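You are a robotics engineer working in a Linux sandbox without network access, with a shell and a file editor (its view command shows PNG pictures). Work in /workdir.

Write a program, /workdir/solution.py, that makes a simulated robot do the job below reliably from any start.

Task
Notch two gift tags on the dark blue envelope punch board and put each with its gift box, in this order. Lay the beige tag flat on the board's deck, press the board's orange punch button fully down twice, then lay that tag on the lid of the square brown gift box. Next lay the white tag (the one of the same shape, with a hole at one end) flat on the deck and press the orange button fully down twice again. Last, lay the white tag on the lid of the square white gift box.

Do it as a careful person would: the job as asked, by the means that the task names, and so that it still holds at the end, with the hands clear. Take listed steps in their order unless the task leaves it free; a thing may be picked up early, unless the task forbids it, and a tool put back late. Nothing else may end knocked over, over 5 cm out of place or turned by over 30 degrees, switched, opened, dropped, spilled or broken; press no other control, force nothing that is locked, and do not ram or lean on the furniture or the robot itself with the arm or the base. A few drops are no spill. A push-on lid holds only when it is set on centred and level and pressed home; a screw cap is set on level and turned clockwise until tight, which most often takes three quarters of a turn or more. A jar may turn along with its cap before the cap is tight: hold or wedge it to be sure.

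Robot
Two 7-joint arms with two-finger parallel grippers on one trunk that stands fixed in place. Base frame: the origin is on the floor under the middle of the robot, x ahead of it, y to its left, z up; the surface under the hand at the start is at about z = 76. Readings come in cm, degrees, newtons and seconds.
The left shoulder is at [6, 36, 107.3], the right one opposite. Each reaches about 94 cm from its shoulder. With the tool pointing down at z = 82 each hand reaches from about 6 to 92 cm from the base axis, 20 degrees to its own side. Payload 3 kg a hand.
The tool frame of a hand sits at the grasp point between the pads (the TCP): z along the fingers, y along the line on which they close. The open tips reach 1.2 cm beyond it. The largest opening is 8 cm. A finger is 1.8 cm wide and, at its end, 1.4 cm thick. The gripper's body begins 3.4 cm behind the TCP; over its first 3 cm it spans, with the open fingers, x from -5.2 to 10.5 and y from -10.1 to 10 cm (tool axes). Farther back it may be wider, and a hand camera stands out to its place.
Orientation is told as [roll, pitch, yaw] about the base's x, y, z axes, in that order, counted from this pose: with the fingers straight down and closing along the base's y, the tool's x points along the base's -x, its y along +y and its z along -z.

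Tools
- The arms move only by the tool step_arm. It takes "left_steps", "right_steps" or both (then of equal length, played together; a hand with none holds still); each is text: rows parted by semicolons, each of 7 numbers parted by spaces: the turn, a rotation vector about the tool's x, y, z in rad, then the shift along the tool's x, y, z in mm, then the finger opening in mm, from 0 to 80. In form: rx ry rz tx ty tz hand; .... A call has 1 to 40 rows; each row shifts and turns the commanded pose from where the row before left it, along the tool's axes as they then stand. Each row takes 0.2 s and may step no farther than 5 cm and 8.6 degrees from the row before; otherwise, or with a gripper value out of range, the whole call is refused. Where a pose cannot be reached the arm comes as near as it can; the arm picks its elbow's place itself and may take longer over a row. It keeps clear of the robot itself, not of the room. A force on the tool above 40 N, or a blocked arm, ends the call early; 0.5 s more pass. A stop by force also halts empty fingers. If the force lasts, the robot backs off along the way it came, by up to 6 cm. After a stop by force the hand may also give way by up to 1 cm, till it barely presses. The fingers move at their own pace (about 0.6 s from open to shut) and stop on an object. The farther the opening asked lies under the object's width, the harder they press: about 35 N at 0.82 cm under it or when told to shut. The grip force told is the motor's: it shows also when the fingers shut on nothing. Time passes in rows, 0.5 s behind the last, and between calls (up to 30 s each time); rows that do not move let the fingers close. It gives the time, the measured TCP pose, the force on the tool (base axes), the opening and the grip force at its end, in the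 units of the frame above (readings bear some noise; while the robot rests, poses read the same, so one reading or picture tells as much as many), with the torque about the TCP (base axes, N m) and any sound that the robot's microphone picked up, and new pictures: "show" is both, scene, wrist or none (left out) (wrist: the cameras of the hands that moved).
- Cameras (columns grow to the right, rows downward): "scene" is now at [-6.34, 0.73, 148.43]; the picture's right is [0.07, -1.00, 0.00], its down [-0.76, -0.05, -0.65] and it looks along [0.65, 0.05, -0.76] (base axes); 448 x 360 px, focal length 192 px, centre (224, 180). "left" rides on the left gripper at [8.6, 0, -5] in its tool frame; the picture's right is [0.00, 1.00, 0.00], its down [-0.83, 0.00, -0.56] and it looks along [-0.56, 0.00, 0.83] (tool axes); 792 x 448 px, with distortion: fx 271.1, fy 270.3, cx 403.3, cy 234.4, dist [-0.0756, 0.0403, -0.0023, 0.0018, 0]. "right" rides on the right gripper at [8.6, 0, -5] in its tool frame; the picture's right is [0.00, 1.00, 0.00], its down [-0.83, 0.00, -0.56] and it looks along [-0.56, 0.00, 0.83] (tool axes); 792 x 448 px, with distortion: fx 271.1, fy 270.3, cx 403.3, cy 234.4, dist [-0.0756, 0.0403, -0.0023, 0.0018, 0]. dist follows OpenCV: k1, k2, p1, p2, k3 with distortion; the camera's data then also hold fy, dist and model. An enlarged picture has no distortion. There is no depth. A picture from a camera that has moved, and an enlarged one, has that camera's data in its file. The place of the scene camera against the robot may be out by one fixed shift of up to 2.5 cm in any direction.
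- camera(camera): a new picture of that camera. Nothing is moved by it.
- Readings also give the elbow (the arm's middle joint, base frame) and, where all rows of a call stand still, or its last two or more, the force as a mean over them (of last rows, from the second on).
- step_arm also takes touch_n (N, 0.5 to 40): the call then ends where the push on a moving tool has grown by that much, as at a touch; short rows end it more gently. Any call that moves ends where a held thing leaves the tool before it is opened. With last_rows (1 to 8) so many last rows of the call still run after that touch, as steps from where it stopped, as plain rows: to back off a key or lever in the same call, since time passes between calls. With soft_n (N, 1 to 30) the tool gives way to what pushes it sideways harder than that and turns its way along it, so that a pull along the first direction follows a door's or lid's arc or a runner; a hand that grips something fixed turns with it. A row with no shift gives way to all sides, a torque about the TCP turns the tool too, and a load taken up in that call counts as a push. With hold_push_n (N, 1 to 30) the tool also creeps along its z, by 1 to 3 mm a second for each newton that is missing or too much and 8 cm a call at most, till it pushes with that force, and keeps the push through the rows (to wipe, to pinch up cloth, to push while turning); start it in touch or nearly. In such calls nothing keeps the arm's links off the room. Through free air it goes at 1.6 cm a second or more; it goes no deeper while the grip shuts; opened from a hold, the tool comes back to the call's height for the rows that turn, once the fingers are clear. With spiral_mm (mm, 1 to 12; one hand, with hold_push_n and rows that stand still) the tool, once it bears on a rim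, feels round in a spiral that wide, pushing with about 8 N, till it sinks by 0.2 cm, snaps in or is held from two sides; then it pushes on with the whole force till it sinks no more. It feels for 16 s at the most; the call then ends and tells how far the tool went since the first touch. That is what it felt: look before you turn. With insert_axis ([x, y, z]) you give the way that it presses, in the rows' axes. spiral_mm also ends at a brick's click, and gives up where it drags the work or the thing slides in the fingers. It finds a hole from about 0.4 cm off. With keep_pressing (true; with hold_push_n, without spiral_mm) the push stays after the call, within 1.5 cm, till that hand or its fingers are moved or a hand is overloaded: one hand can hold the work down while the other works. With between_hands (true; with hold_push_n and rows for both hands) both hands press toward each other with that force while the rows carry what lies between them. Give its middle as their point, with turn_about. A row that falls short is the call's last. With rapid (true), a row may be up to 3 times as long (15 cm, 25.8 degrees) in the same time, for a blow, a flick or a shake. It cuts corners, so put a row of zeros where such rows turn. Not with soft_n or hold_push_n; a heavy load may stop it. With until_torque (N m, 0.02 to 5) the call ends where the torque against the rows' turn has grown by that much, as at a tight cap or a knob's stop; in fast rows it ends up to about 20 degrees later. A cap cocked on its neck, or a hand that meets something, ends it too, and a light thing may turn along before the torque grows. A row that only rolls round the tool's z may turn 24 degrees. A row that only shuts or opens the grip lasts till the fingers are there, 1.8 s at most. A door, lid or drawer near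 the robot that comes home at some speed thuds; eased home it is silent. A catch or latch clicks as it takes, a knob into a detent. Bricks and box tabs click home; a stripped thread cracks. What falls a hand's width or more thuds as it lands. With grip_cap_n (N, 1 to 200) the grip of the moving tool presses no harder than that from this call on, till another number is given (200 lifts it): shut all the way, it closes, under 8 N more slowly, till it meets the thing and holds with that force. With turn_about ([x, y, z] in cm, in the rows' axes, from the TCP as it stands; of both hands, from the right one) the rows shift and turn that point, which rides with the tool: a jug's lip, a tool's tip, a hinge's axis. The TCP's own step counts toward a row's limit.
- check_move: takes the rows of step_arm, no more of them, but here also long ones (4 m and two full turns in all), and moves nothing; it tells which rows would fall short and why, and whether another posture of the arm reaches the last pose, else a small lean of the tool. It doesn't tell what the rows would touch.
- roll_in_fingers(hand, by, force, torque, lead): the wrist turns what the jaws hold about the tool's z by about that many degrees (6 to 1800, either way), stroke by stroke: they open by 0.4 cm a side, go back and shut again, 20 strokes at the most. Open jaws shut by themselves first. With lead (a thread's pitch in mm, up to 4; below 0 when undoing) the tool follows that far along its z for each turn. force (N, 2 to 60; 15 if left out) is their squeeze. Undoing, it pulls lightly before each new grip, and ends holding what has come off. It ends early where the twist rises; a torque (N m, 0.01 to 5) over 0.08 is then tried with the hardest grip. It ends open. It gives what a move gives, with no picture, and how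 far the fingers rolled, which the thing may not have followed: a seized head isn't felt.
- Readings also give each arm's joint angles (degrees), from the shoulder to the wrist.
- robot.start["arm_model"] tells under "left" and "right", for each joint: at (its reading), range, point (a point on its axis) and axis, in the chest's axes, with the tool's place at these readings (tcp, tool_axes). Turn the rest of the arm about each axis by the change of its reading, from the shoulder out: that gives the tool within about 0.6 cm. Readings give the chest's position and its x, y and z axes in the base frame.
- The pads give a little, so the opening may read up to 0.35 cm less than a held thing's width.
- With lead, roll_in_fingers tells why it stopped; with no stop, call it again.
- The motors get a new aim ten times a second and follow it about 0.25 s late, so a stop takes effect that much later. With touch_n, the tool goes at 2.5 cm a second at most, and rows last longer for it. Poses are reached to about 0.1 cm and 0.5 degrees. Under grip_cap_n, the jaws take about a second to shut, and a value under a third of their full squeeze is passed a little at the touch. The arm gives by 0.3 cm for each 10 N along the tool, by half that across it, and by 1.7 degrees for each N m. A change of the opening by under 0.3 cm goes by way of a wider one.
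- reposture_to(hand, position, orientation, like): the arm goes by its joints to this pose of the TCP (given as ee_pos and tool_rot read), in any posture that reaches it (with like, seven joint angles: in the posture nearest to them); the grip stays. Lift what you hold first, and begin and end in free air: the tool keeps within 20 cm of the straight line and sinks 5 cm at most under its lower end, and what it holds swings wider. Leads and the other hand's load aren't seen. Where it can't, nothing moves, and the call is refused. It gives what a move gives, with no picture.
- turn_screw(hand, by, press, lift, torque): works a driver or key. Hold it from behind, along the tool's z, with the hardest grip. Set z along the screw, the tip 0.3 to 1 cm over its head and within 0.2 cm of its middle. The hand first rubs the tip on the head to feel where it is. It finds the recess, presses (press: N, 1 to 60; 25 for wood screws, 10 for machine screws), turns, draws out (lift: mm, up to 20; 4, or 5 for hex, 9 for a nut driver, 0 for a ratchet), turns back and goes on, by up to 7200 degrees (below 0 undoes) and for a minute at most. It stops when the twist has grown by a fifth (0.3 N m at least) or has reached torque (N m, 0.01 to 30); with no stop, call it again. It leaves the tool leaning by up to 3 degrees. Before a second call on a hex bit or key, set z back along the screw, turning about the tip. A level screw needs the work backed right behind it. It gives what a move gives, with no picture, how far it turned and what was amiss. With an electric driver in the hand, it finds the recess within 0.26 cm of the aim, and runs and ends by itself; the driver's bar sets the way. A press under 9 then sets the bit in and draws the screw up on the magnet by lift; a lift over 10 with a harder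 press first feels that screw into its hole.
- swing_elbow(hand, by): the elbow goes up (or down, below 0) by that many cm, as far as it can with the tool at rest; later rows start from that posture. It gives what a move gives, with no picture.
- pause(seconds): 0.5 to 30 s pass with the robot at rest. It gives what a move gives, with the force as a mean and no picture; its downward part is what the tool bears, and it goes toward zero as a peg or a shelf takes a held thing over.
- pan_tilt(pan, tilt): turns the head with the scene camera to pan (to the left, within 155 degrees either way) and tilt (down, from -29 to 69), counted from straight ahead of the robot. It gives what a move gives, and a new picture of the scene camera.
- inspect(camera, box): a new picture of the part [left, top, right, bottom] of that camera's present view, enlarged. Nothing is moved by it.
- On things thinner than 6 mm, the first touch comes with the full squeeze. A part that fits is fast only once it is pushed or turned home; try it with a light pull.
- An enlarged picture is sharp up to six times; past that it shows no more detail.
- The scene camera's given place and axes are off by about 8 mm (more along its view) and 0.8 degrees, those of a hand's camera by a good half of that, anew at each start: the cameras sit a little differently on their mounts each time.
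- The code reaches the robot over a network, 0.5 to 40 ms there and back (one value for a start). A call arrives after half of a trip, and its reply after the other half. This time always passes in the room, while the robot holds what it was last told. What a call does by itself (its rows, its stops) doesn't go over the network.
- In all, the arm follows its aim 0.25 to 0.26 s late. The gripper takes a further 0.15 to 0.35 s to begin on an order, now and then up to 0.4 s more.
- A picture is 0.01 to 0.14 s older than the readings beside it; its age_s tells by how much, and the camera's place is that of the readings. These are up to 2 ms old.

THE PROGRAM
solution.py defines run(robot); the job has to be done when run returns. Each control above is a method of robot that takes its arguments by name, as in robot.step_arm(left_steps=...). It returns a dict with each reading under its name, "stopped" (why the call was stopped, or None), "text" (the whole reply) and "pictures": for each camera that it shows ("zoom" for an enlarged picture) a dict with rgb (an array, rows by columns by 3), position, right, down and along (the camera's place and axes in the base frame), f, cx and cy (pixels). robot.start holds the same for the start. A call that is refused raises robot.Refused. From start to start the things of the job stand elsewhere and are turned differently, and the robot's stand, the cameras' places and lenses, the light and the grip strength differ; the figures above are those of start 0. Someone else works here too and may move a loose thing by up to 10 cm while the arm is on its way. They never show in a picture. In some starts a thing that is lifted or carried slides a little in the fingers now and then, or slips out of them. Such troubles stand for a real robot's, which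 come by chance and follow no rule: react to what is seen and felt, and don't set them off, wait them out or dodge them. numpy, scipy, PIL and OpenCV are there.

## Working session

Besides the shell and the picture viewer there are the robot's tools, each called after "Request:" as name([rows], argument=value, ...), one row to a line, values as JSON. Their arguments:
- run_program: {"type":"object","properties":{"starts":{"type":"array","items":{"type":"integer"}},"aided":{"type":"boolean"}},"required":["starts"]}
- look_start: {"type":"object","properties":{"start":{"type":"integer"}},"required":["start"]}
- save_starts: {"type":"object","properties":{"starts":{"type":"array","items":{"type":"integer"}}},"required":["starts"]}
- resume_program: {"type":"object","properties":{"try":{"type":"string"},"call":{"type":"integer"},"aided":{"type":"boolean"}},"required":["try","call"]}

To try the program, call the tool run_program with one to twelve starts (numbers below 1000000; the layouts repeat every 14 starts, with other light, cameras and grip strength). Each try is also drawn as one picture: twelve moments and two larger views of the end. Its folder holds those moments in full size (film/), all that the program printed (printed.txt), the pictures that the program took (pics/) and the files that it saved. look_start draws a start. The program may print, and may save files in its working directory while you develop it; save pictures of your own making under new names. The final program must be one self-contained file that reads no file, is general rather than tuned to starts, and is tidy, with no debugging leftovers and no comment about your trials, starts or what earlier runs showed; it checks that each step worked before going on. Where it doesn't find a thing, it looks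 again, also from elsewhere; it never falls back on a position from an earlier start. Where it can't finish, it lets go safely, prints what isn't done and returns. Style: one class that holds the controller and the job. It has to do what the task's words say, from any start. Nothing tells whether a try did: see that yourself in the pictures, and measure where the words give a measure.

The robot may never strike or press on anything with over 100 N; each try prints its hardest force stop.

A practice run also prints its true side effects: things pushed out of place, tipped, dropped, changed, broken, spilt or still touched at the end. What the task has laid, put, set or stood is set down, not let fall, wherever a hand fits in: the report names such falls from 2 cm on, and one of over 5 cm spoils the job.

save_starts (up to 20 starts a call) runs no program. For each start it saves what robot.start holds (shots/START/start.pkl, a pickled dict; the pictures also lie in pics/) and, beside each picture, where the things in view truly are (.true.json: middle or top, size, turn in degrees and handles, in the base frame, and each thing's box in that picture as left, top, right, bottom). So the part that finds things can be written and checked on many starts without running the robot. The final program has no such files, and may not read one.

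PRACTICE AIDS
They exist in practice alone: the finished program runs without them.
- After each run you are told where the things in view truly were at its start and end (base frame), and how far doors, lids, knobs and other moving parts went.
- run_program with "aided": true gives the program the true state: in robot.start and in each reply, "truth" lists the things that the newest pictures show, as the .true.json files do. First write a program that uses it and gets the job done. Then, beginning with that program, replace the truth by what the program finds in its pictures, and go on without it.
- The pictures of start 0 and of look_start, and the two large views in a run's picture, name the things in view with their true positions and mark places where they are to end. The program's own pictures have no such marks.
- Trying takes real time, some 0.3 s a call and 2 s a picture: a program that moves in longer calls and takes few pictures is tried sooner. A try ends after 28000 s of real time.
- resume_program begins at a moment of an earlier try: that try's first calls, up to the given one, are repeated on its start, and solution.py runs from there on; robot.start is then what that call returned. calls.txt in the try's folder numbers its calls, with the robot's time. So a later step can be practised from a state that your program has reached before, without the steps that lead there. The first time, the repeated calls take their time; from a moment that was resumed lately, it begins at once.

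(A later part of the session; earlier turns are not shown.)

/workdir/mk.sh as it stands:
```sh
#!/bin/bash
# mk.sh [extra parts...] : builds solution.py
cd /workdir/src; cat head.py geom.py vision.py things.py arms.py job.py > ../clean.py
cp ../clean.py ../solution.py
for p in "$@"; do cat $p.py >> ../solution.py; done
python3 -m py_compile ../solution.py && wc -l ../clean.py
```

Request:
run_program(starts=[103,109,112,113,114,115], aided=true)

```text
start 103: the program ran to its end; ended at 452 s after 204 calls; force stops 0; side effects: none; picture: runs/018_start103/film.png
truly, at the start (base frame, cm): chipboard tag middle [51.2, -1.4, 76.1], turned -79.0 degrees; punch board deck top [74.0, 0.3, 77.2], turned -90.0 degrees; orange punch button middle [82.5, -1.7, 79.1], slid to -0.0 (shut 0.0, open 0.8); brown gift box lid top [55.0, -14.0, 79.7], turned -90.0 degrees; chipboard tag middle [60.2, 7.2, 76.1], turned 112.0 degrees; white gift box lid top [55.0, -27.0, 79.7], turned -90.0 degrees; gift box lid middle [55.0, -27.0, 78.9], turned -90.0 degrees; circle punch lever middle [69.7, -32.6, 80.2], turned to -0.0 degrees (shut 0.0, open 7.0); gift box middle [55.0, -27.0, 77.7], turned -90.0 degrees; gift box lid middle [55.0, -14.0, 78.9], turned -90.0 degrees; circle punch middle [70.3, -32.5, 77.5], turned -86.0 degrees; heart punch lever middle [70.4, -43.5, 80.3], turned to -0.0 degrees (shut 0.0, open 7.0); gift box middle [55.0, -14.0, 77.7], turned -90.0 degrees; card square middle [70.4, 33.5, 76.3]; envelope punch board middle [76.6, -1.8, 77.5], turned -90.0 degrees; grid paper pad middle [79.9, -1.5, 76.2], turned -86.0 degrees
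truly, at the end (base frame, cm): chipboard tag middle [55.0, -14.0, 79.8], turned 179.0 degrees; punch board deck top [73.8, 0.3, 77.2], turned -90.0 degrees; orange punch button middle [82.2, -1.7, 79.1], slid to -0.0 (shut 0.0, open 0.8); brown gift box lid top [55.0, -14.1, 79.7], turned -90.0 degrees; chipboard tag middle [55.3, -27.0, 79.8], turned -1.0 degrees; white gift box lid top [55.0, -27.0, 79.7], turned -90.0 degrees; gift box lid middle [55.0, -27.0, 78.9], turned -90.0 degrees; gift box middle [55.0, -27.0, 77.7], turned -90.0 degrees; card square middle [50.0, 55.0, 76.0]; gift box lid middle [55.0, -14.1, 78.9], turned -90.0 degrees; gift box middle [55.0, -14.1, 77.7], turned -90.0 degrees; circle punch lever middle [69.7, -32.6, 80.2], turned to -0.0 degrees (shut 0.0, open 7.0); heart punch lever middle [70.4, -43.5, 80.3], turned to -0.0 degrees (shut 0.0, open 7.0); card square middle [70.4, 33.5, 76.3]; circle punch middle [70.3, -32.5, 77.5], turned -86.0 degrees; heart punch middle [70.8, -43.5, 77.5], turned -95.0 degrees
truly, parts that move: orange punch button slides from 0 (shut) to 8 (open) mm: -0 at the start, -0 to 8 on the way, -0 at the end; circle punch lever turns from 0 (shut) to 7 (open) degrees: -0 at the start, -0 to -0 on the way, -0 at the end; heart punch lever turns from 0 (shut) to 7 (open) degrees: -0 at the start, -0 to -0 on the way, -0 at the end; kitchen scale tare button slides from 0 (shut) to 2 (open) mm: -0 at the start, -0 to -0 on the way, -0 at the end; flower embosser lever turns from 0 (shut) to 7 (open) degrees: -0 at the start, -0 to -0 on the way, -0 at the end
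Both tags are notched and lie on their boxes.
t 451.8 looks 43 ['61  the held thing left the tool; t', '61 no-set_down', '191  the held thing left the tool; t', '191 no-set_down', '198 slide_free', '226 slide_free', '259 slide_free', '387  the held thing left the tool; t', '387 no-sight_lid', '409  the held thing left the tool; t', '409 no-sight_lid']
cal [(9, 0.09), (9, 0.07)]

start 109: the program ran to its end; ended at 334 s after 167 calls; force stops 0; side effects: none; picture: runs/018_start109/film.png
truly, at the start (base frame, cm): chipboard tag middle [54.6, 1.9, 76.1], turned -73.0 degrees; punch board deck top [79.0, 0.3, 77.2], turned -90.0 degrees; orange punch button middle [87.5, -1.7, 79.1], slid to -0.0 (shut 0.0, open 0.8); brown gift box lid top [60.0, -14.0, 79.7], turned -90.0 degrees; chipboard tag middle [46.1, 9.6, 76.1], turned 112.0 degrees; white gift box lid top [60.0, -27.0, 79.7], turned -90.0 degrees; gift box lid middle [60.0, -27.0, 78.9], turned -90.0 degrees; gift box lid middle [60.0, -14.0, 78.9], turned -90.0 degrees; gift box middle [60.0, -27.0, 77.7], turned -90.0 degrees; gift box middle [60.0, -14.0, 77.7], turned -90.0 degrees; circle punch lever middle [74.7, -32.6, 80.2], turned to -0.0 degrees (shut 0.0, open 7.0); circle punch middle [75.4, -32.5, 77.5], turned -86.0 degrees; heart punch lever middle [75.4, -43.4, 80.3], turned to -0.0 degrees (shut 0.0, open 7.0); card square middle [75.4, 33.6, 76.3]; heart punch middle [75.9, -43.5, 77.5], turned -95.0 degrees; scoring tool middle [84.7, -17.9, 76.7], turned 13.0 degrees
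truly, at the end (base frame, cm): chipboard tag middle [59.9, -13.9, 79.8], turned -179.0 degrees; punch board deck top [78.9, 0.3, 77.2], turned -90.0 degrees; orange punch button middle [87.4, -1.7, 79.1], slid to -0.0 (shut 0.0, open 0.8); brown gift box lid top [60.0, -14.0, 79.7], turned -90.0 degrees; chipboard tag middle [59.8, -26.8, 79.8], turned 0.0 degrees; white gift box lid top [60.0, -27.0, 79.7], turned -90.0 degrees; gift box lid middle [60.0, -27.0, 78.9], turned -90.0 degrees; gift box middle [60.0, -27.0, 77.7], turned -90.0 degrees; card square middle [55.0, 55.0, 76.0]; gift box lid middle [60.0, -14.0, 78.9], turned -90.0 degrees; gift box middle [60.0, -14.0, 77.7], turned -90.0 degrees; circle punch lever middle [74.7, -32.6, 80.2], turned to -0.0 degrees (shut 0.0, open 7.0); heart punch lever middle [75.4, -43.4, 80.3], turned to -0.0 degrees (shut 0.0, open 7.0)
truly, parts that move: orange punch button slides from 0 (shut) to 8 (open) mm: -0 at the start, -0 to 8 on the way, -0 at the end; circle punch lever turns from 0 (shut) to 7 (open) degrees: -0 at the start, -0 to -0 on the way, -0 at the end; heart punch lever turns from 0 (shut) to 7 (open) degrees: -0 at the start, -0 to -0 on the way, -0 at the end; flower embosser lever turns from 0 (shut) to 7 (open) degrees: -0 at the start, -0 to -0 on the way, -0 at the end
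Both tags are notched and lie on their boxes.
t 334.4 looks 37 ['64  the held thing left the tool; t', '64 no-set_down', '164  the held thing left the tool; t', '164 no-sight_lid', '207 no-pick_up']
cal [(8, 0.09), (9, 0.05)]

start 112: the program ran to its end; ended at 282 s after 136 calls; force stops 0; side effects: none; picture: runs/018_start112/film.png
truly, at the start (base frame, cm): chipboard tag middle [54.1, 9.9, 76.1], turned 116.0 degrees; punch board deck top [74.0, 0.3, 77.2], turned -90.0 degrees; orange punch button middle [82.5, -1.7, 79.1], slid to -0.0 (shut 0.0, open 0.8); brown gift box lid top [55.0, -14.0, 79.7], turned -90.0 degrees; chipboard tag middle [55.1, 22.4, 76.1], turned -168.0 degrees; white gift box lid top [55.0, -27.0, 79.7], turned -90.0 degrees; gift box lid middle [55.0, -27.0, 78.9], turned -90.0 degrees; circle punch lever middle [69.7, -32.6, 80.2], turned to -0.0 degrees (shut 0.0, open 7.0); gift box middle [55.0, -27.0, 77.7], turned -90.0 degrees; gift box lid middle [55.0, -14.0, 78.9], turned -90.0 degrees; circle punch middle [70.3, -32.5, 77.5], turned -86.0 degrees; gift box middle [55.0, -14.0, 77.7], turned -90.0 degrees; heart punch lever middle [70.4, -43.5, 80.3], turned to -0.0 degrees (shut 0.0, open 7.0); heart punch middle [70.8, -43.5, 77.5], turned -95.0 degrees; scoring tool middle [79.7, -18.0, 76.7], turned 13.0 degrees; card square middle [70.4, 33.5, 76.3]
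truly, at the end (base frame, cm): chipboard tag middle [55.0, -14.1, 79.8], turned 0.0 degrees; punch board deck top [73.9, 0.3, 77.2], turned -90.0 degrees; orange punch button middle [82.4, -1.7, 79.1], slid to -0.0 (shut 0.0, open 0.8); brown gift box lid top [55.0, -14.0, 79.7], turned -90.0 degrees; chipboard tag middle [54.8, -27.1, 79.8], turned 0.0 degrees; white gift box lid top [55.0, -27.0, 79.7], turned -90.0 degrees; gift box lid middle [55.0, -27.0, 78.9], turned -90.0 degrees; gift box middle [55.0, -27.0, 77.7], turned -90.0 degrees; card square middle [50.0, 55.0, 76.0]; gift box lid middle [55.0, -14.0, 78.9], turned -90.0 degrees; gift box middle [55.0, -14.0, 77.7], turned -90.0 degrees; circle punch lever middle [69.7, -32.6, 80.2], turned to -0.0 degrees (shut 0.0, open 7.0); heart punch lever middle [70.4, -43.5, 80.3], turned to -0.0 degrees (shut 0.0, open 7.0); card square middle [70.4, 33.5, 76.3]; circle punch middle [70.3, -32.5, 77.5], turned -86.0 degrees; heart punch middle [70.8, -43.5, 77.5], turned -95.0 degrees
truly, parts that move: orange punch button slides from 0 (shut) to 8 (open) mm: -0 at the start, -0 to 8 on the way, -0 at the end; circle punch lever turns from 0 (shut) to 7 (open) degrees: -0 at the start, -0 to -0 on the way, -0 at the end; heart punch lever turns from 0 (shut) to 7 (open) degrees: -0 at the start, -0 to -0 on the way, -0 at the end; kitchen scale tare button slides from 0 (shut) to 2 (open) mm: -0 at the start, -0 to -0 on the way, -0 at the end; flower embosser lever turns from 0 (shut) to 7 (open) degrees: -0 at the start, -0 to -0 on the way, -0 at the end
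Both tags are notched and lie on their boxes.
t 281.6 looks 30 []
cal [(5, 0.08), (9, 0.05)]

start 113: the program ran to its end; ended at 274 s after 136 calls; force stops 0; side effects: none; picture: runs/018_start113/film.png
truly, at the start (base frame, cm): chipboard tag middle [42.7, 6.6, 76.1], turned -31.0 degrees; punch board deck top [69.0, 0.3, 77.2], turned -90.0 degrees; orange punch button middle [77.5, -1.7, 79.1], slid to -0.0 (shut 0.0, open 0.8); brown gift box lid top [50.0, -14.0, 79.7], turned -90.0 degrees; chipboard tag middle [52.0, 30.2, 76.1], turned 107.0 degrees; white gift box lid top [50.0, -27.0, 79.7], turned -90.0 degrees; circle punch lever middle [64.7, -32.6, 80.2], turned to -0.0 degrees (shut 0.0, open 7.0); gift box lid middle [50.0, -27.0, 78.9], turned -90.0 degrees; gift box lid middle [50.0, -14.0, 78.9], turned -90.0 degrees; circle punch middle [65.4, -32.5, 77.5], turned -86.0 degrees; gift box middle [50.0, -27.0, 77.7], turned -90.0 degrees; gift box middle [50.0, -14.0, 77.7], turned -90.0 degrees; scoring tool middle [74.7, -17.9, 76.7], turned 13.0 degrees; card square middle [65.4, 33.6, 76.3]; craft mat middle [73.1, 31.5, 76.1], turned -86.0 degrees; heart punch lever middle [65.4, -43.4, 80.3], turned to -0.0 degrees (shut 0.0, open 7.0)
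truly, at the end (base frame, cm): chipboard tag middle [50.1, -13.9, 79.8], turned -180.0 degrees; punch board deck top [68.9, 0.3, 77.2], turned -90.0 degrees; orange punch button middle [77.3, -1.7, 79.1], slid to -0.0 (shut 0.0, open 0.8); brown gift box lid top [50.0, -14.0, 79.7], turned -90.0 degrees; chipboard tag middle [50.0, -26.9, 79.8], turned 0.0 degrees; white gift box lid top [50.0, -27.0, 79.7], turned -90.0 degrees; gift box lid middle [50.0, -27.0, 78.9], turned -90.0 degrees; gift box middle [50.0, -27.0, 77.7], turned -90.0 degrees; card square middle [45.0, 55.0, 76.0]; circle punch lever middle [64.7, -32.6, 80.2], turned to -0.0 degrees (shut 0.0, open 7.0); gift box lid middle [50.0, -14.0, 78.9], turned -90.0 degrees; heart punch lever middle [65.4, -43.4, 80.3], turned to -0.0 degrees (shut 0.0, open 7.0); gift box middle [50.0, -14.0, 77.7], turned -90.0 degrees; circle punch middle [65.4, -32.5, 77.5], turned -86.0 degrees; card square middle [65.4, 33.6, 76.3]; heart punch middle [65.9, -43.5, 77.5], turned -95.0 degrees
truly, parts that move: orange punch button slides from 0 (shut) to 8 (open) mm: -0 at the start, -0 to 8 on the way, -0 at the end; circle punch lever turns from 0 (shut) to 7 (open) degrees: -0 at the start, -0 to -0 on the way, -0 at the end; heart punch lever turns from 0 (shut) to 7 (open) degrees: -0 at the start, -0 to -0 on the way, -0 at the end; kitchen scale tare button slides from 0 (shut) to 2 (open) mm: -0 at the start, -0 to -0 on the way, -0 at the end; green ink pad lid turns from 0 (shut) to 180 (open) degrees: -0 at the start, -0 to -0 on the way, -0 at the end; flower embosser lever turns from 0 (shut) to 7 (open) degrees: -0 at the start, -0 to -0 on the way, -0 at the end
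Both tags are notched and lie on their boxes.
t 274.0 looks 30 []
cal [(5, 0.67), (9, 0.05)]

start 114: the program ran to its end; ended at 384 s after 172 calls; force stops 0; side effects: none; picture: runs/018_start114/film.png
truly, at the start (base frame, cm): chipboard tag middle [56.5, 12.5, 76.1], turned 67.0 degrees; punch board deck top [79.0, 5.3, 77.2], turned -90.0 degrees; orange punch button middle [87.5, 3.3, 79.1], slid to -0.0 (shut 0.0, open 0.8); brown gift box lid top [60.0, -9.0, 79.7], turned -90.0 degrees; chipboard tag middle [56.8, 22.5, 76.1], turned 173.0 degrees; white gift box lid top [60.0, -22.0, 79.7], turned -90.0 degrees; gift box lid middle [60.0, -22.0, 78.9], turned -90.0 degrees; gift box middle [60.0, -22.0, 77.7], turned -90.0 degrees; circle punch lever middle [74.7, -27.6, 80.2], turned to -0.0 degrees (shut 0.0, open 7.0); gift box lid middle [60.0, -9.0, 78.9], turned -90.0 degrees; card square middle [75.4, 38.5, 76.3]; gift box middle [60.0, -9.0, 77.7], turned -90.0 degrees; heart punch lever middle [75.4, -38.5, 80.3], turned to -0.0 degrees (shut 0.0, open 7.0); circle punch middle [75.3, -27.5, 77.5], turned -86.0 degrees; heart punch middle [75.8, -38.5, 77.5], turned -95.0 degrees; craft mat middle [83.1, 36.5, 76.1], turned -86.0 degrees
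truly, at the end (base frame, cm): chipboard tag middle [59.8, -9.1, 79.8], turned 0.0 degrees; punch board deck top [78.9, 5.3, 77.2], turned -90.0 degrees; orange punch button middle [87.4, 3.3, 79.1], slid to -0.0 (shut 0.0, open 0.8); brown gift box lid top [60.0, -9.0, 79.7], turned -90.0 degrees; chipboard tag middle [59.7, -22.1, 79.8], turned 0.0 degrees; white gift box lid top [60.0, -22.0, 79.7], turned -90.0 degrees; gift box lid middle [60.0, -22.0, 78.9], turned -90.0 degrees; gift box middle [60.0, -22.0, 77.7], turned -90.0 degrees; card square middle [55.0, 60.0, 76.0]; gift box lid middle [60.0, -9.0, 78.9], turned -90.0 degrees; heart punch lever middle [75.4, -38.5, 80.3], turned to -0.0 degrees (shut 0.0, open 7.0)
truly, parts that move: orange punch button slides from 0 (shut) to 8 (open) mm: -0 at the start, -0 to 8 on the way, -0 at the end; circle punch lever turns from 0 (shut) to 7 (open) degrees: -0 at the start, -0 to -0 on the way, -0 at the end; heart punch lever turns from 0 (shut) to 7 (open) degrees: -0 at the start, -0 to -0 on the way, -0 at the end; kitchen scale tare button slides from 0 (shut) to 2 (open) mm: -0 at the start, -0 to -0 on the way, -0 at the end; flower embosser lever turns from 0 (shut) to 7 (open) degrees: -0 at the start, -0 to -0 on the way, -0 at the end
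Both tags are notched and lie on their boxes.
t 384.2 looks 37 ['148 no-pick_up', '155 slide_free', '205 no-sight_lid']
cal [(9, 0.12), (9, 0.1)]

start 115: the program ran to its end; ended at 360 s after 175 calls; force stops 0; side effects: none; picture: runs/018_start115/film.png
truly, at the start (base frame, cm): chipboard tag middle [52.0, 12.7, 76.1], turned 75.0 degrees; punch board deck top [79.0, 0.3, 77.2], turned -90.0 degrees; orange punch button middle [87.5, -1.7, 79.1], slid to -0.0 (shut 0.0, open 0.8); brown gift box lid top [60.0, -14.0, 79.7], turned -90.0 degrees; chipboard tag middle [61.3, 23.6, 76.1], turned -5.0 degrees; white gift box lid top [60.0, -27.0, 79.7], turned -90.0 degrees; gift box lid middle [60.0, -27.0, 78.9], turned -90.0 degrees; gift box lid middle [60.0, -14.0, 78.9], turned -90.0 degrees; gift box middle [60.0, -27.0, 77.7], turned -90.0 degrees; gift box middle [60.0, -14.0, 77.7], turned -90.0 degrees; circle punch lever middle [74.7, -32.6, 80.2], turned to -0.0 degrees (shut 0.0, open 7.0); card square middle [75.4, 33.5, 76.3]; circle punch middle [75.3, -32.5, 77.5], turned -86.0 degrees; heart punch lever middle [75.4, -43.5, 80.3], turned to -0.0 degrees (shut 0.0, open 7.0); craft mat middle [83.1, 31.5, 76.1], turned -86.0 degrees; envelope punch board middle [81.6, -1.8, 77.5], turned -90.0 degrees
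truly, at the end (base frame, cm): chipboard tag middle [59.9, -13.8, 79.8], turned 0.0 degrees; punch board deck top [78.9, 0.3, 77.2], turned -90.0 degrees; brown gift box lid top [60.0, -14.0, 79.7], turned -90.0 degrees; chipboard tag middle [59.9, -26.7, 79.8], turned 180.0 degrees; white gift box lid top [60.0, -27.0, 79.7], turned -90.0 degrees; gift box lid middle [60.0, -27.0, 78.9], turned -90.0 degrees; gift box middle [60.0, -27.0, 77.7], turned -90.0 degrees; card square middle [55.0, 55.0, 76.0]; gift box lid middle [60.0, -14.0, 78.9], turned -90.0 degrees; gift box middle [60.0, -14.0, 77.7], turned -90.0 degrees; circle punch lever middle [74.7, -32.6, 80.2], turned to -0.0 degrees (shut 0.0, open 7.0); heart punch lever middle [75.4, -43.5, 80.3], turned to -0.0 degrees (shut 0.0, open 7.0)
truly, parts that move: orange punch button slides from 0 (shut) to 8 (open) mm: -0 at the start, -0 to 8 on the way, -0 at the end; circle punch lever turns from 0 (shut) to 7 (open) degrees: -0 at the start, -0 to -0 on the way, -0 at the end; heart punch lever turns from 0 (shut) to 7 (open) degrees: -0 at the start, -0 to -0 on the way, -0 at the end; flower embosser lever turns from 0 (shut) to 7 (open) degrees: -0 at the start, -0 to -0 on the way, -0 at the end; kitchen scale tare button slides from 0 (shut) to 2 (open) mm: -0 at the start, -0 to -0 on the way, -0 at the end
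Both tags are notched and lie on their boxes.
t 360.5 looks 40 ['23 no-find', '63  the held thing left the tool; t', '63 no-set_down', '155 no-pick_up', '301  the held thing left the tool; t', '301 no-sight_lid']
cal [(8, 0.09), (9, 0.75)]
```

```bash
cd /workdir && ./mk.sh && wc -l solution.py && sed -n 1,330p solution.py
```

```text
1102 ../clean.py
1102 solution.py
"""Notch two gift tags on the envelope punch board and lay each on its gift box.

Lengths are in cm, angles in degrees and forces in N, all in the robot's base frame.
Things are found by fitting their outlines to the edges in the hand cameras' pictures;
heights are confirmed by touch. A tag is held by its two long edges.
"""
from itertools import product
from types import SimpleNamespace

import cv2
import numpy as np
from scipy.spatial.transform import Rotation

UP = np.array([0.0, 0.0, 1.0])
FINGERS_DOWN = np.diag([-1.0, 1.0, -1.0])
SIDE = {"left": 1, "right": -1}
OTHER_HAND = {"left": "right", "right": "left"}
TAGS = ("beige tag", "white tag")
BOXES = ("brown box", "white box")
BOARD = "punch board"

# Heights above the floor.
TABLE_TOP = 76.0
DECK_TOP = TABLE_TOP + 1.2
LID_TOP = TABLE_TOP + 3.7
BUTTON_TOP = TABLE_TOP + 3.7

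# Outlines run anticlockwise. A tag's x points from its middle to its eyelet; the
# board's origin lies under its button, and its x points away from its deck.
TAG_OUTLINE = ((-4.5, -2.7), (3.2, -2.7), (4.5, -1.4), (4.5, 1.4), (3.2, 2.7), (-4.5, 2.7))
LID_OUTLINE = ((-3.8, -3.8), (3.8, -3.8), (3.8, 3.8), (-3.8, 3.8))
BOARD_OUTLINE = ((-15.2, -13.25), (2.3, -13.25), (2.3, 13.15), (-15.2, 13.15))
TAG_WIDTH = 5.4
TAG_THICKNESS = 0.2
EYELET = np.array([3.65, 0.0, 0.0])
DECK_MIDDLE = np.array([-9.0, 1.0, 0.0])
BUTTON_TRAVEL = 0.8
BUTTON_STOP_FORCE = 17.0

# Rectangles in a thing's own axes: lowest x and y, highest x and y.
TAG_AREA = ((-4.5, -2.7), (4.5, 2.7))
LID_AREA = ((-3.8, -3.8), (3.8, 3.8))
BOARD_AREA = ((-15.2, -13.2), (2.2, 13.0))
DECK_AREA = ((-15.2, -11.0), (-2.3, 13.0))
PUNCH_AREA = ((-2.4, -13.2), (3.3, 13.0))
OPEN_GROUND = ((-48.0, -60.0), (-17.8, 45.0))
LANE_TO_DECK = ((-80.0, -5.5), (0.0, 11.5))

# The gripper, in tool axes; openings are in mm. FINGER_PAD is the dark pad of a fully
# open finger, as (y, z) on the finger's face toward the camera.
OPEN, ROUND_TAG, LIGHT_GRIP, SHUT = 80, 66, 52, 0
FINGERTIP = 1.23
FINGER_HALF_WIDTH = 0.9
FINGER_PAD = ((3.24, -1.25), (3.92, -1.25), (4.885, -0.38), (4.875, 1.09), (3.79, 1.09))
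FINGER_SPAN_AT_TIP = 4.8
FINGER_SPAN_AT_LID = 6.8

# The arms. Places are given for the left hand and mirrored for the right one.
SHOULDER = np.array([6.0, 36.0, 107.3])
ARM_LENGTH, WRIST_OFFSET, HAND_LENGTH = 71.9, 8.8, 20.7
SPARE_REACH = 1.2
CARRY_HEIGHT = LID_TOP + 0.8 + FINGERTIP
TRAVEL_HEIGHT = TABLE_TOP + 12.0
PARKING_PLACE = (38.0, 38.0, 104.0)
VIEWPOINTS = ((40.0, 18.0, 108.0), (52.0, 6.0, 102.0), (34.0, 30.0, 104.0), (60.0, 24.0, 104.0))
TABLE_MIDDLE, TABLE_REACH = np.array([58.0, 0.0, TABLE_TOP]), 42.0

# How far a fit may move a pose: x, y, z in cm, then about these axes in radians.
FIT_ON_PLANE = (3.0, 3.0, 0.02, 1e-4, 1e-4, 0.5)
FIT_LEVEL = (3.0, 3.0, 1.0, 1e-4, 1e-4, 0.5)
FIT_FREE = (3.0, 3.0, 2.0, 0.3, 0.3, 0.5)
FIT_TIGHT = (0.05, 0.05, 0.1, 1e-4, 1e-4, 0.02)
FIT_SHIFT = (1.0, 1.0, 1.0, 0.01, 0.01, 0.01)


class TagJob:
    """The controller of both arms and their cameras, and the job that it does."""

    def __init__(self, robot):
        self.robot = robot
        self.readings = dict(robot.start)
        self.opening = dict.fromkeys(SIDE, OPEN)
        self.camera_errors = {hand: [] for hand in SIDE}
        self.known = {}
        self.unconfirmed = set(BOXES)
        self.grasp_offset = 0.0

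    # ------------------------------------------------------------------ geometry

    @staticmethod
    def heading(angle):
        return np.array([np.cos(np.radians(angle)), np.sin(np.radians(angle)), 0.0])

    @staticmethod
    def angle_of(vector):
        return np.degrees(np.arctan2(vector[1], vector[0]))

    @staticmethod
    def wrap(angle, middle=0.0, period=360.0):
        return (angle - middle + period / 2) % period - period / 2 + middle

    @staticmethod
    def turned(yaw):
        return Rotation.from_euler("z", yaw, degrees=True).as_matrix()

    @staticmethod
    def pose(pos, rot=np.eye(3)):
        return SimpleNamespace(pos=np.array(pos, float), rot=np.array(rot, float))

    @staticmethod
    def at_height(place, height):
        return np.array([place[0], place[1], height])

    @staticmethod
    def apart(one, other):
        return np.linalg.norm((one - other)[..., :2], axis=-1)

    @staticmethod
    def points_of(thing, points):
        return thing.pos + np.asarray(points) @ thing.rot.T

    def yaw_of(self, thing):
        return self.angle_of(thing.rot[:, 0])

    @staticmethod
    def tilt_of(thing):
        return np.degrees(np.arccos(min(1.0, abs(thing.rot[2, 2]))))

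    @staticmethod
    def lean_to(direction):
        """The rotation vector that takes the vertical to a direction."""
        axis = np.cross(UP, direction)
        return axis * np.arccos(min(1.0, direction[2])) / max(np.linalg.norm(axis), 1e-9)

    def outside(self, thing, area, points):
        """How far points lie outside a rectangle of a thing, seen from above; inside is < 0."""
        local = ((points - thing.pos) @ self.turned(self.yaw_of(thing)))[..., :2]
        return np.maximum(area[0] - local, local - area[1]).max(axis=-1)

    @staticmethod
    def outline(corners, spacing=0.3, closed=True):
        """Points along a polygon's sides, away from its corners, and their outward normals."""
        corners = np.c_[corners, np.zeros(len(corners))]
        sides = list(zip(corners, np.roll(corners, -1, axis=0)))
        points, normals = [], []
        for start, end in sides if closed else sides[:-1]:
            length = np.linalg.norm(end - start)
            along = (end - start) / length
            for at in np.linspace(0.6 * spacing, length - 0.6 * spacing, round(length / spacing)):
                points.append(start + at * along)
                normals.append(np.cross(along, UP))
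        return np.array(points), np.array(normals)

    @staticmethod
    def patch(half_x, half_y, spacing):
        """A grid of points over a rectangle round the origin, rows along y."""
        nx, ny = round(half_x / spacing), round(half_y / spacing)
        x, y = np.meshgrid(np.arange(-nx, nx + 1), np.arange(-ny, ny + 1))
        return np.stack([x, y, 0 * x], axis=-1) * spacing

    # ------------------------------------------------------------------ pictures

    def look(self, hand):
        """A new picture of a hand's camera, with its gradients and what the fingers hide."""
        picture = self.robot.camera(camera=hand)["pictures"][hand]
        colour = np.log(cv2.GaussianBlur(picture["rgb"].astype(np.float32), (0, 0), 1.0) + 10)
        view = SimpleNamespace(
            tool=self.tool(hand), origin=np.array(picture["position"]),
            axes=np.array([picture["right"], picture["down"], picture["along"]]),
            focal=np.array([picture["f"], picture.get("fy", picture["f"])]),
            centre=np.array([picture["cx"], picture["cy"]]),
            lens=picture.get("dist", np.zeros(5)),
            clear=np.pad(np.ones(np.subtract(colour.shape[:2], 6), np.float32), 3))
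        view = self.showing(view, colour)
        errors = self.camera_errors[hand]
        if len(errors) < 9 and self.opening[hand] == OPEN:
            errors += self.measure_camera_error(view)
        if errors:
            view.origin = view.origin + view.tool.rot @ np.median(errors, axis=0)
        half = self.width(hand) / 2
        finger = np.array([(0.8 * half - 0.2, -1.5), (0.8 * half - 0.2, 0.5), (half - 0.5, 1.35),
                           (half + 1.7, 1.35), (half + 1.7, -0.3), (half + 3.0, -2.0),
                           (half + 3.0, -3.8), (half - 0.3, -3.8)])
        for side in (1, -1):
            face = np.c_[np.full(len(finger), FINGER_HALF_WIDTH), finger * (side, 1)]
            view = self.without(view, self.points_of(view.tool, face))
        return view

    def measure_camera_error(self, view):
        """How far the open fingers show the camera to be off its place; a list of one or none."""
        points, normals = self.outline(FINGER_PAD, 0.1, closed=False)
        shape = np.r_[points, points * (-1, 1, 1)], np.r_[normals, normals * (-1, 1, 1)]
        face = self.pose(view.tool.pos + FINGER_HALF_WIDTH * view.tool.rot[:, 0],
                         view.tool.rot[:, [1, 2, 0]])
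        planes = [self.pose(face.pos + depth * face.rot[:, 2], face.rot)
                  for depth in np.arange(-1.2, 1.3, 0.3)]
        pads = self.best(self.fit(view, shape, guess, FIT_SHIFT) for plane in planes
                         for guess in self.search(view, shape, plane, 1.6, [0], 0.05, 1))
        return [view.tool.rot.T @ (face.pos - pads.pos)] if pads and pads.support > 0.55 else []

    @staticmethod
    def gradients(image):
        return cv2.Sobel(image, cv2.CV_32F, 1, 0) / 8, cv2.Sobel(image, cv2.CV_32F, 0, 1) / 8

    def showing(self, view, colour):
        """The view with another image in it."""
        return SimpleNamespace(**{**vars(view), "colour": colour, "slopes": self.gradients(colour)})

    def without(self, view, corners):
        """The view with a polygon in the room left out of all fits."""
        pixels = self.project(view, corners).round().astype(np.int32)
        clear = cv2.fillPoly(view.clear.copy(), [pixels], 0)
        return SimpleNamespace(**{**vars(view), "clear": clear})

    @staticmethod
    def project(view, points):
        local = (points - view.origin) @ view.axes.T
        depth = np.maximum(local[..., 2], 1e-3)
        x, y = np.clip(local[..., 0] / depth, -3, 3), np.clip(local[..., 1] / depth, -3, 3)
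        k1, k2, p1, p2, k3 = view.lens
        r2 = x * x + y * y
        radial = 1 + r2 * (k1 + r2 * (k2 + r2 * k3))
        bent = np.stack([x * radial + 2 * p1 * x * y + p2 * (r2 + 2 * x * x),
                         y * radial + 2 * p2 * x * y + p1 * (r2 + 2 * y * y)], axis=-1)
        return view.centre + view.focal * bent

    @staticmethod
    def sample(image, pixels):
        grid = np.asarray(pixels, np.float32)
        grid = grid if grid.ndim == 3 else grid.reshape(1, -1, 2)
        values = cv2.remap(image, grid, None, cv2.INTER_LINEAR, borderMode=cv2.BORDER_REPLICATE)
        return values.reshape(pixels.shape[:-1] + image.shape[2:])

    def colours(self, view, thing, points):
        """The log colours at those of these points of a thing that are in view."""
        pixels = self.project(view, self.points_of(thing, np.reshape(points, (-1, 3))))
        return self.sample(view.colour, pixels)[self.sample(view.clear, pixels) > 0.99]

    @staticmethod
    def dark_spots(image, radius, size=3):
        """How much darker the spot of this size at each pixel is than a whole circle round it."""
        ring = cv2.circle(np.zeros((2 * radius + 1,) * 2, np.uint8), (radius, radius), radius, 1)
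        return np.maximum(cv2.erode(image, ring) - cv2.blur(image, (size, size)), 0)

    def search(self, view, shape, plane, reach, turns, cell, count, eyelet=False):
        """The poses in a plane, within reach of its origin, where edges best follow a shape."""
        points, normals = shape
        rim = int(np.linalg.norm(points, axis=1).max() / cell) + 2
        half = (round(reach / cell) + rim) * cell
        pixels = self.project(view, self.points_of(plane, self.patch(half, half, cell)))
        flat = cv2.GaussianBlur(self.sample(view.colour, pixels), (0, 0), 0.6)
        clear = cv2.erode(self.sample(view.clear, pixels), np.ones((3, 3)))
        gx, gy = self.gradients(flat)
        xx, yy, xy = (gx * gx).mean(axis=2), (gy * gy).mean(axis=2), (gx * gy).mean(axis=2)
        field = np.dstack([xx - yy, 2 * xy]) * (clear / (xx + yy + 0.02 ** 2))[..., None]
        field = cv2.GaussianBlur(field, (0, 0), 0.7)
        spots = self.dark_spots(flat.mean(axis=2), round(0.7 / cell)) * clear * eyelet
        spots = cv2.dilate(np.minimum(spots, 0.25), np.ones((3, 3)))
        scores = []
        for turn in turns:
            rot = self.turned(turn)
            column, row = ((points @ rot.T)[:, :2] / cell + rim).round().astype(int).T
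            nx, ny = (normals @ rot.T)[:, :2].T
            stencil = np.zeros((2 * rim + 1, 2 * rim + 1, 3), np.float32)
            np.add.at(stencil, (row, column), np.c_[nx * nx - ny * ny, 2 * nx * ny, nx * 0 + 1])
            agree = cv2.matchTemplate(field, stencil[..., :2].copy(), cv2.TM_CCORR)
            seen = cv2.matchTemplate(clear, stencil[..., 2].copy(), cv2.TM_CCORR)
            score = agree / np.maximum(seen, 0.7 * len(points))
            if eyelet:
                column, row = ((rot @ EYELET)[:2] / cell + rim).round().astype(int)
                score += spots[row:row + len(score), column:column + len(score)]
            scores.append(score)
        best, best_turn = np.max(scores, axis=0), np.argmax(scores, axis=0)
        peaks = np.argwhere((best == cv2.dilate(best, np.ones((7, 7)))) & (best > 0.25))
        poses = []
        for row, column in sorted(peaks, key=lambda peak: -best[tuple(peak)])[:count]:
            offset = np.array([column, row, 0]) * cell - np.array([1, 1, 0]) * (half - rim * cell)
            poses.append(self.pose(self.points_of(plane, offset),
                                   plane.rot @ self.turned(turns[best_turn[row, column]])))
        return poses

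    def edges_near(self, view, points, tangents, reach):
        """For each point: the image normal, the offset of the best edge along it, its quality."""
        pixels = self.project(view, points)
        along = self.project(view, points + 0.05 * tangents) - pixels
        normal = along[:, ::-1] * (1, -1) / (np.linalg.norm(along, axis=1)[:, None] + 1e-9)
        offsets = np.linspace(-reach, reach, int(6 * reach) + 1)
        rays = pixels[:, None] + offsets[:, None] * normal[:, None]
        du, dv = (self.sample(slope, rays) for slope in view.slopes)
        nu, nv = normal[:, 0, None, None], normal[:, 1, None, None]
        across = ((du * nu + dv * nv) ** 2).mean(axis=2)
        askew = ((du * nv - dv * nu) ** 2).mean(axis=2)
        quality = np.maximum(across - askew, 0) / (across + askew + 0.015 ** 2)
        across = cv2.GaussianBlur(across, (7, 1), 1.5)
        quality *= across == cv2.dilate(across, np.ones((1, 7)))
        quality[:, [0, -1]] = 0
        best = np.argmax(quality * np.exp(-(offsets / reach) ** 2), axis=1)
        seen = self.sample(view.clear, rays).min(axis=1) > 0.99
        return normal, offsets[best], quality[np.arange(len(best)), best] * seen, seen

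    def fit(self, view, shape, start, freedom):
        """Settle a shape on the edges near it; support tells how well they bear it out."""
        points, normals = shape
        thing = self.pose(start.pos, start.rot)
        scale = view.focal[0] / np.linalg.norm(start.pos - view.origin)
        moved, prior = np.zeros(6), np.diag(np.power(freedom, -2.0))
        for reach in (0.5, 0.4, 0.3, 0.2, 0.1, 0.1):
            arms = points @ thing.rot.T
            at, tangents = thing.pos + arms, np.cross(UP, normals) @ thing.rot.T
            normal, offset, quality, seen = self.edges_near(
                view, at, tangents, max(2.5, reach * scale))
            pixels = self.project(view, at)
            shift = np.stack([((self.project(view, at + 0.01 * axis) - pixels) * normal).sum(1)
                              for axis in np.eye(3)], axis=1) / 0.01
            jacobian = np.c_[shift, np.cross(arms, shift)]
            miss = offset / 3
            for _ in range(4):
                weighted = jacobian.T * (0.3 * quality / (1 + miss ** 2))
                step = np.linalg.solve(weighted @ jacobian + prior,
                                       weighted @ offset - prior @ moved)
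                miss = offset - jacobian @ step
            moved += step
            thing.pos += step[:3]
            thing.rot = Rotation.from_rotvec(step[3:]).as_matrix() @ thing.rot
        tolerance = max(1.2, 0.08 * scale)
        thing.seen = seen.mean()
        thing.support = (quality / (1 + (miss / tolerance) ** 4)).sum() / max(seen.sum(), 1)
        return thing

    @staticmethod
```

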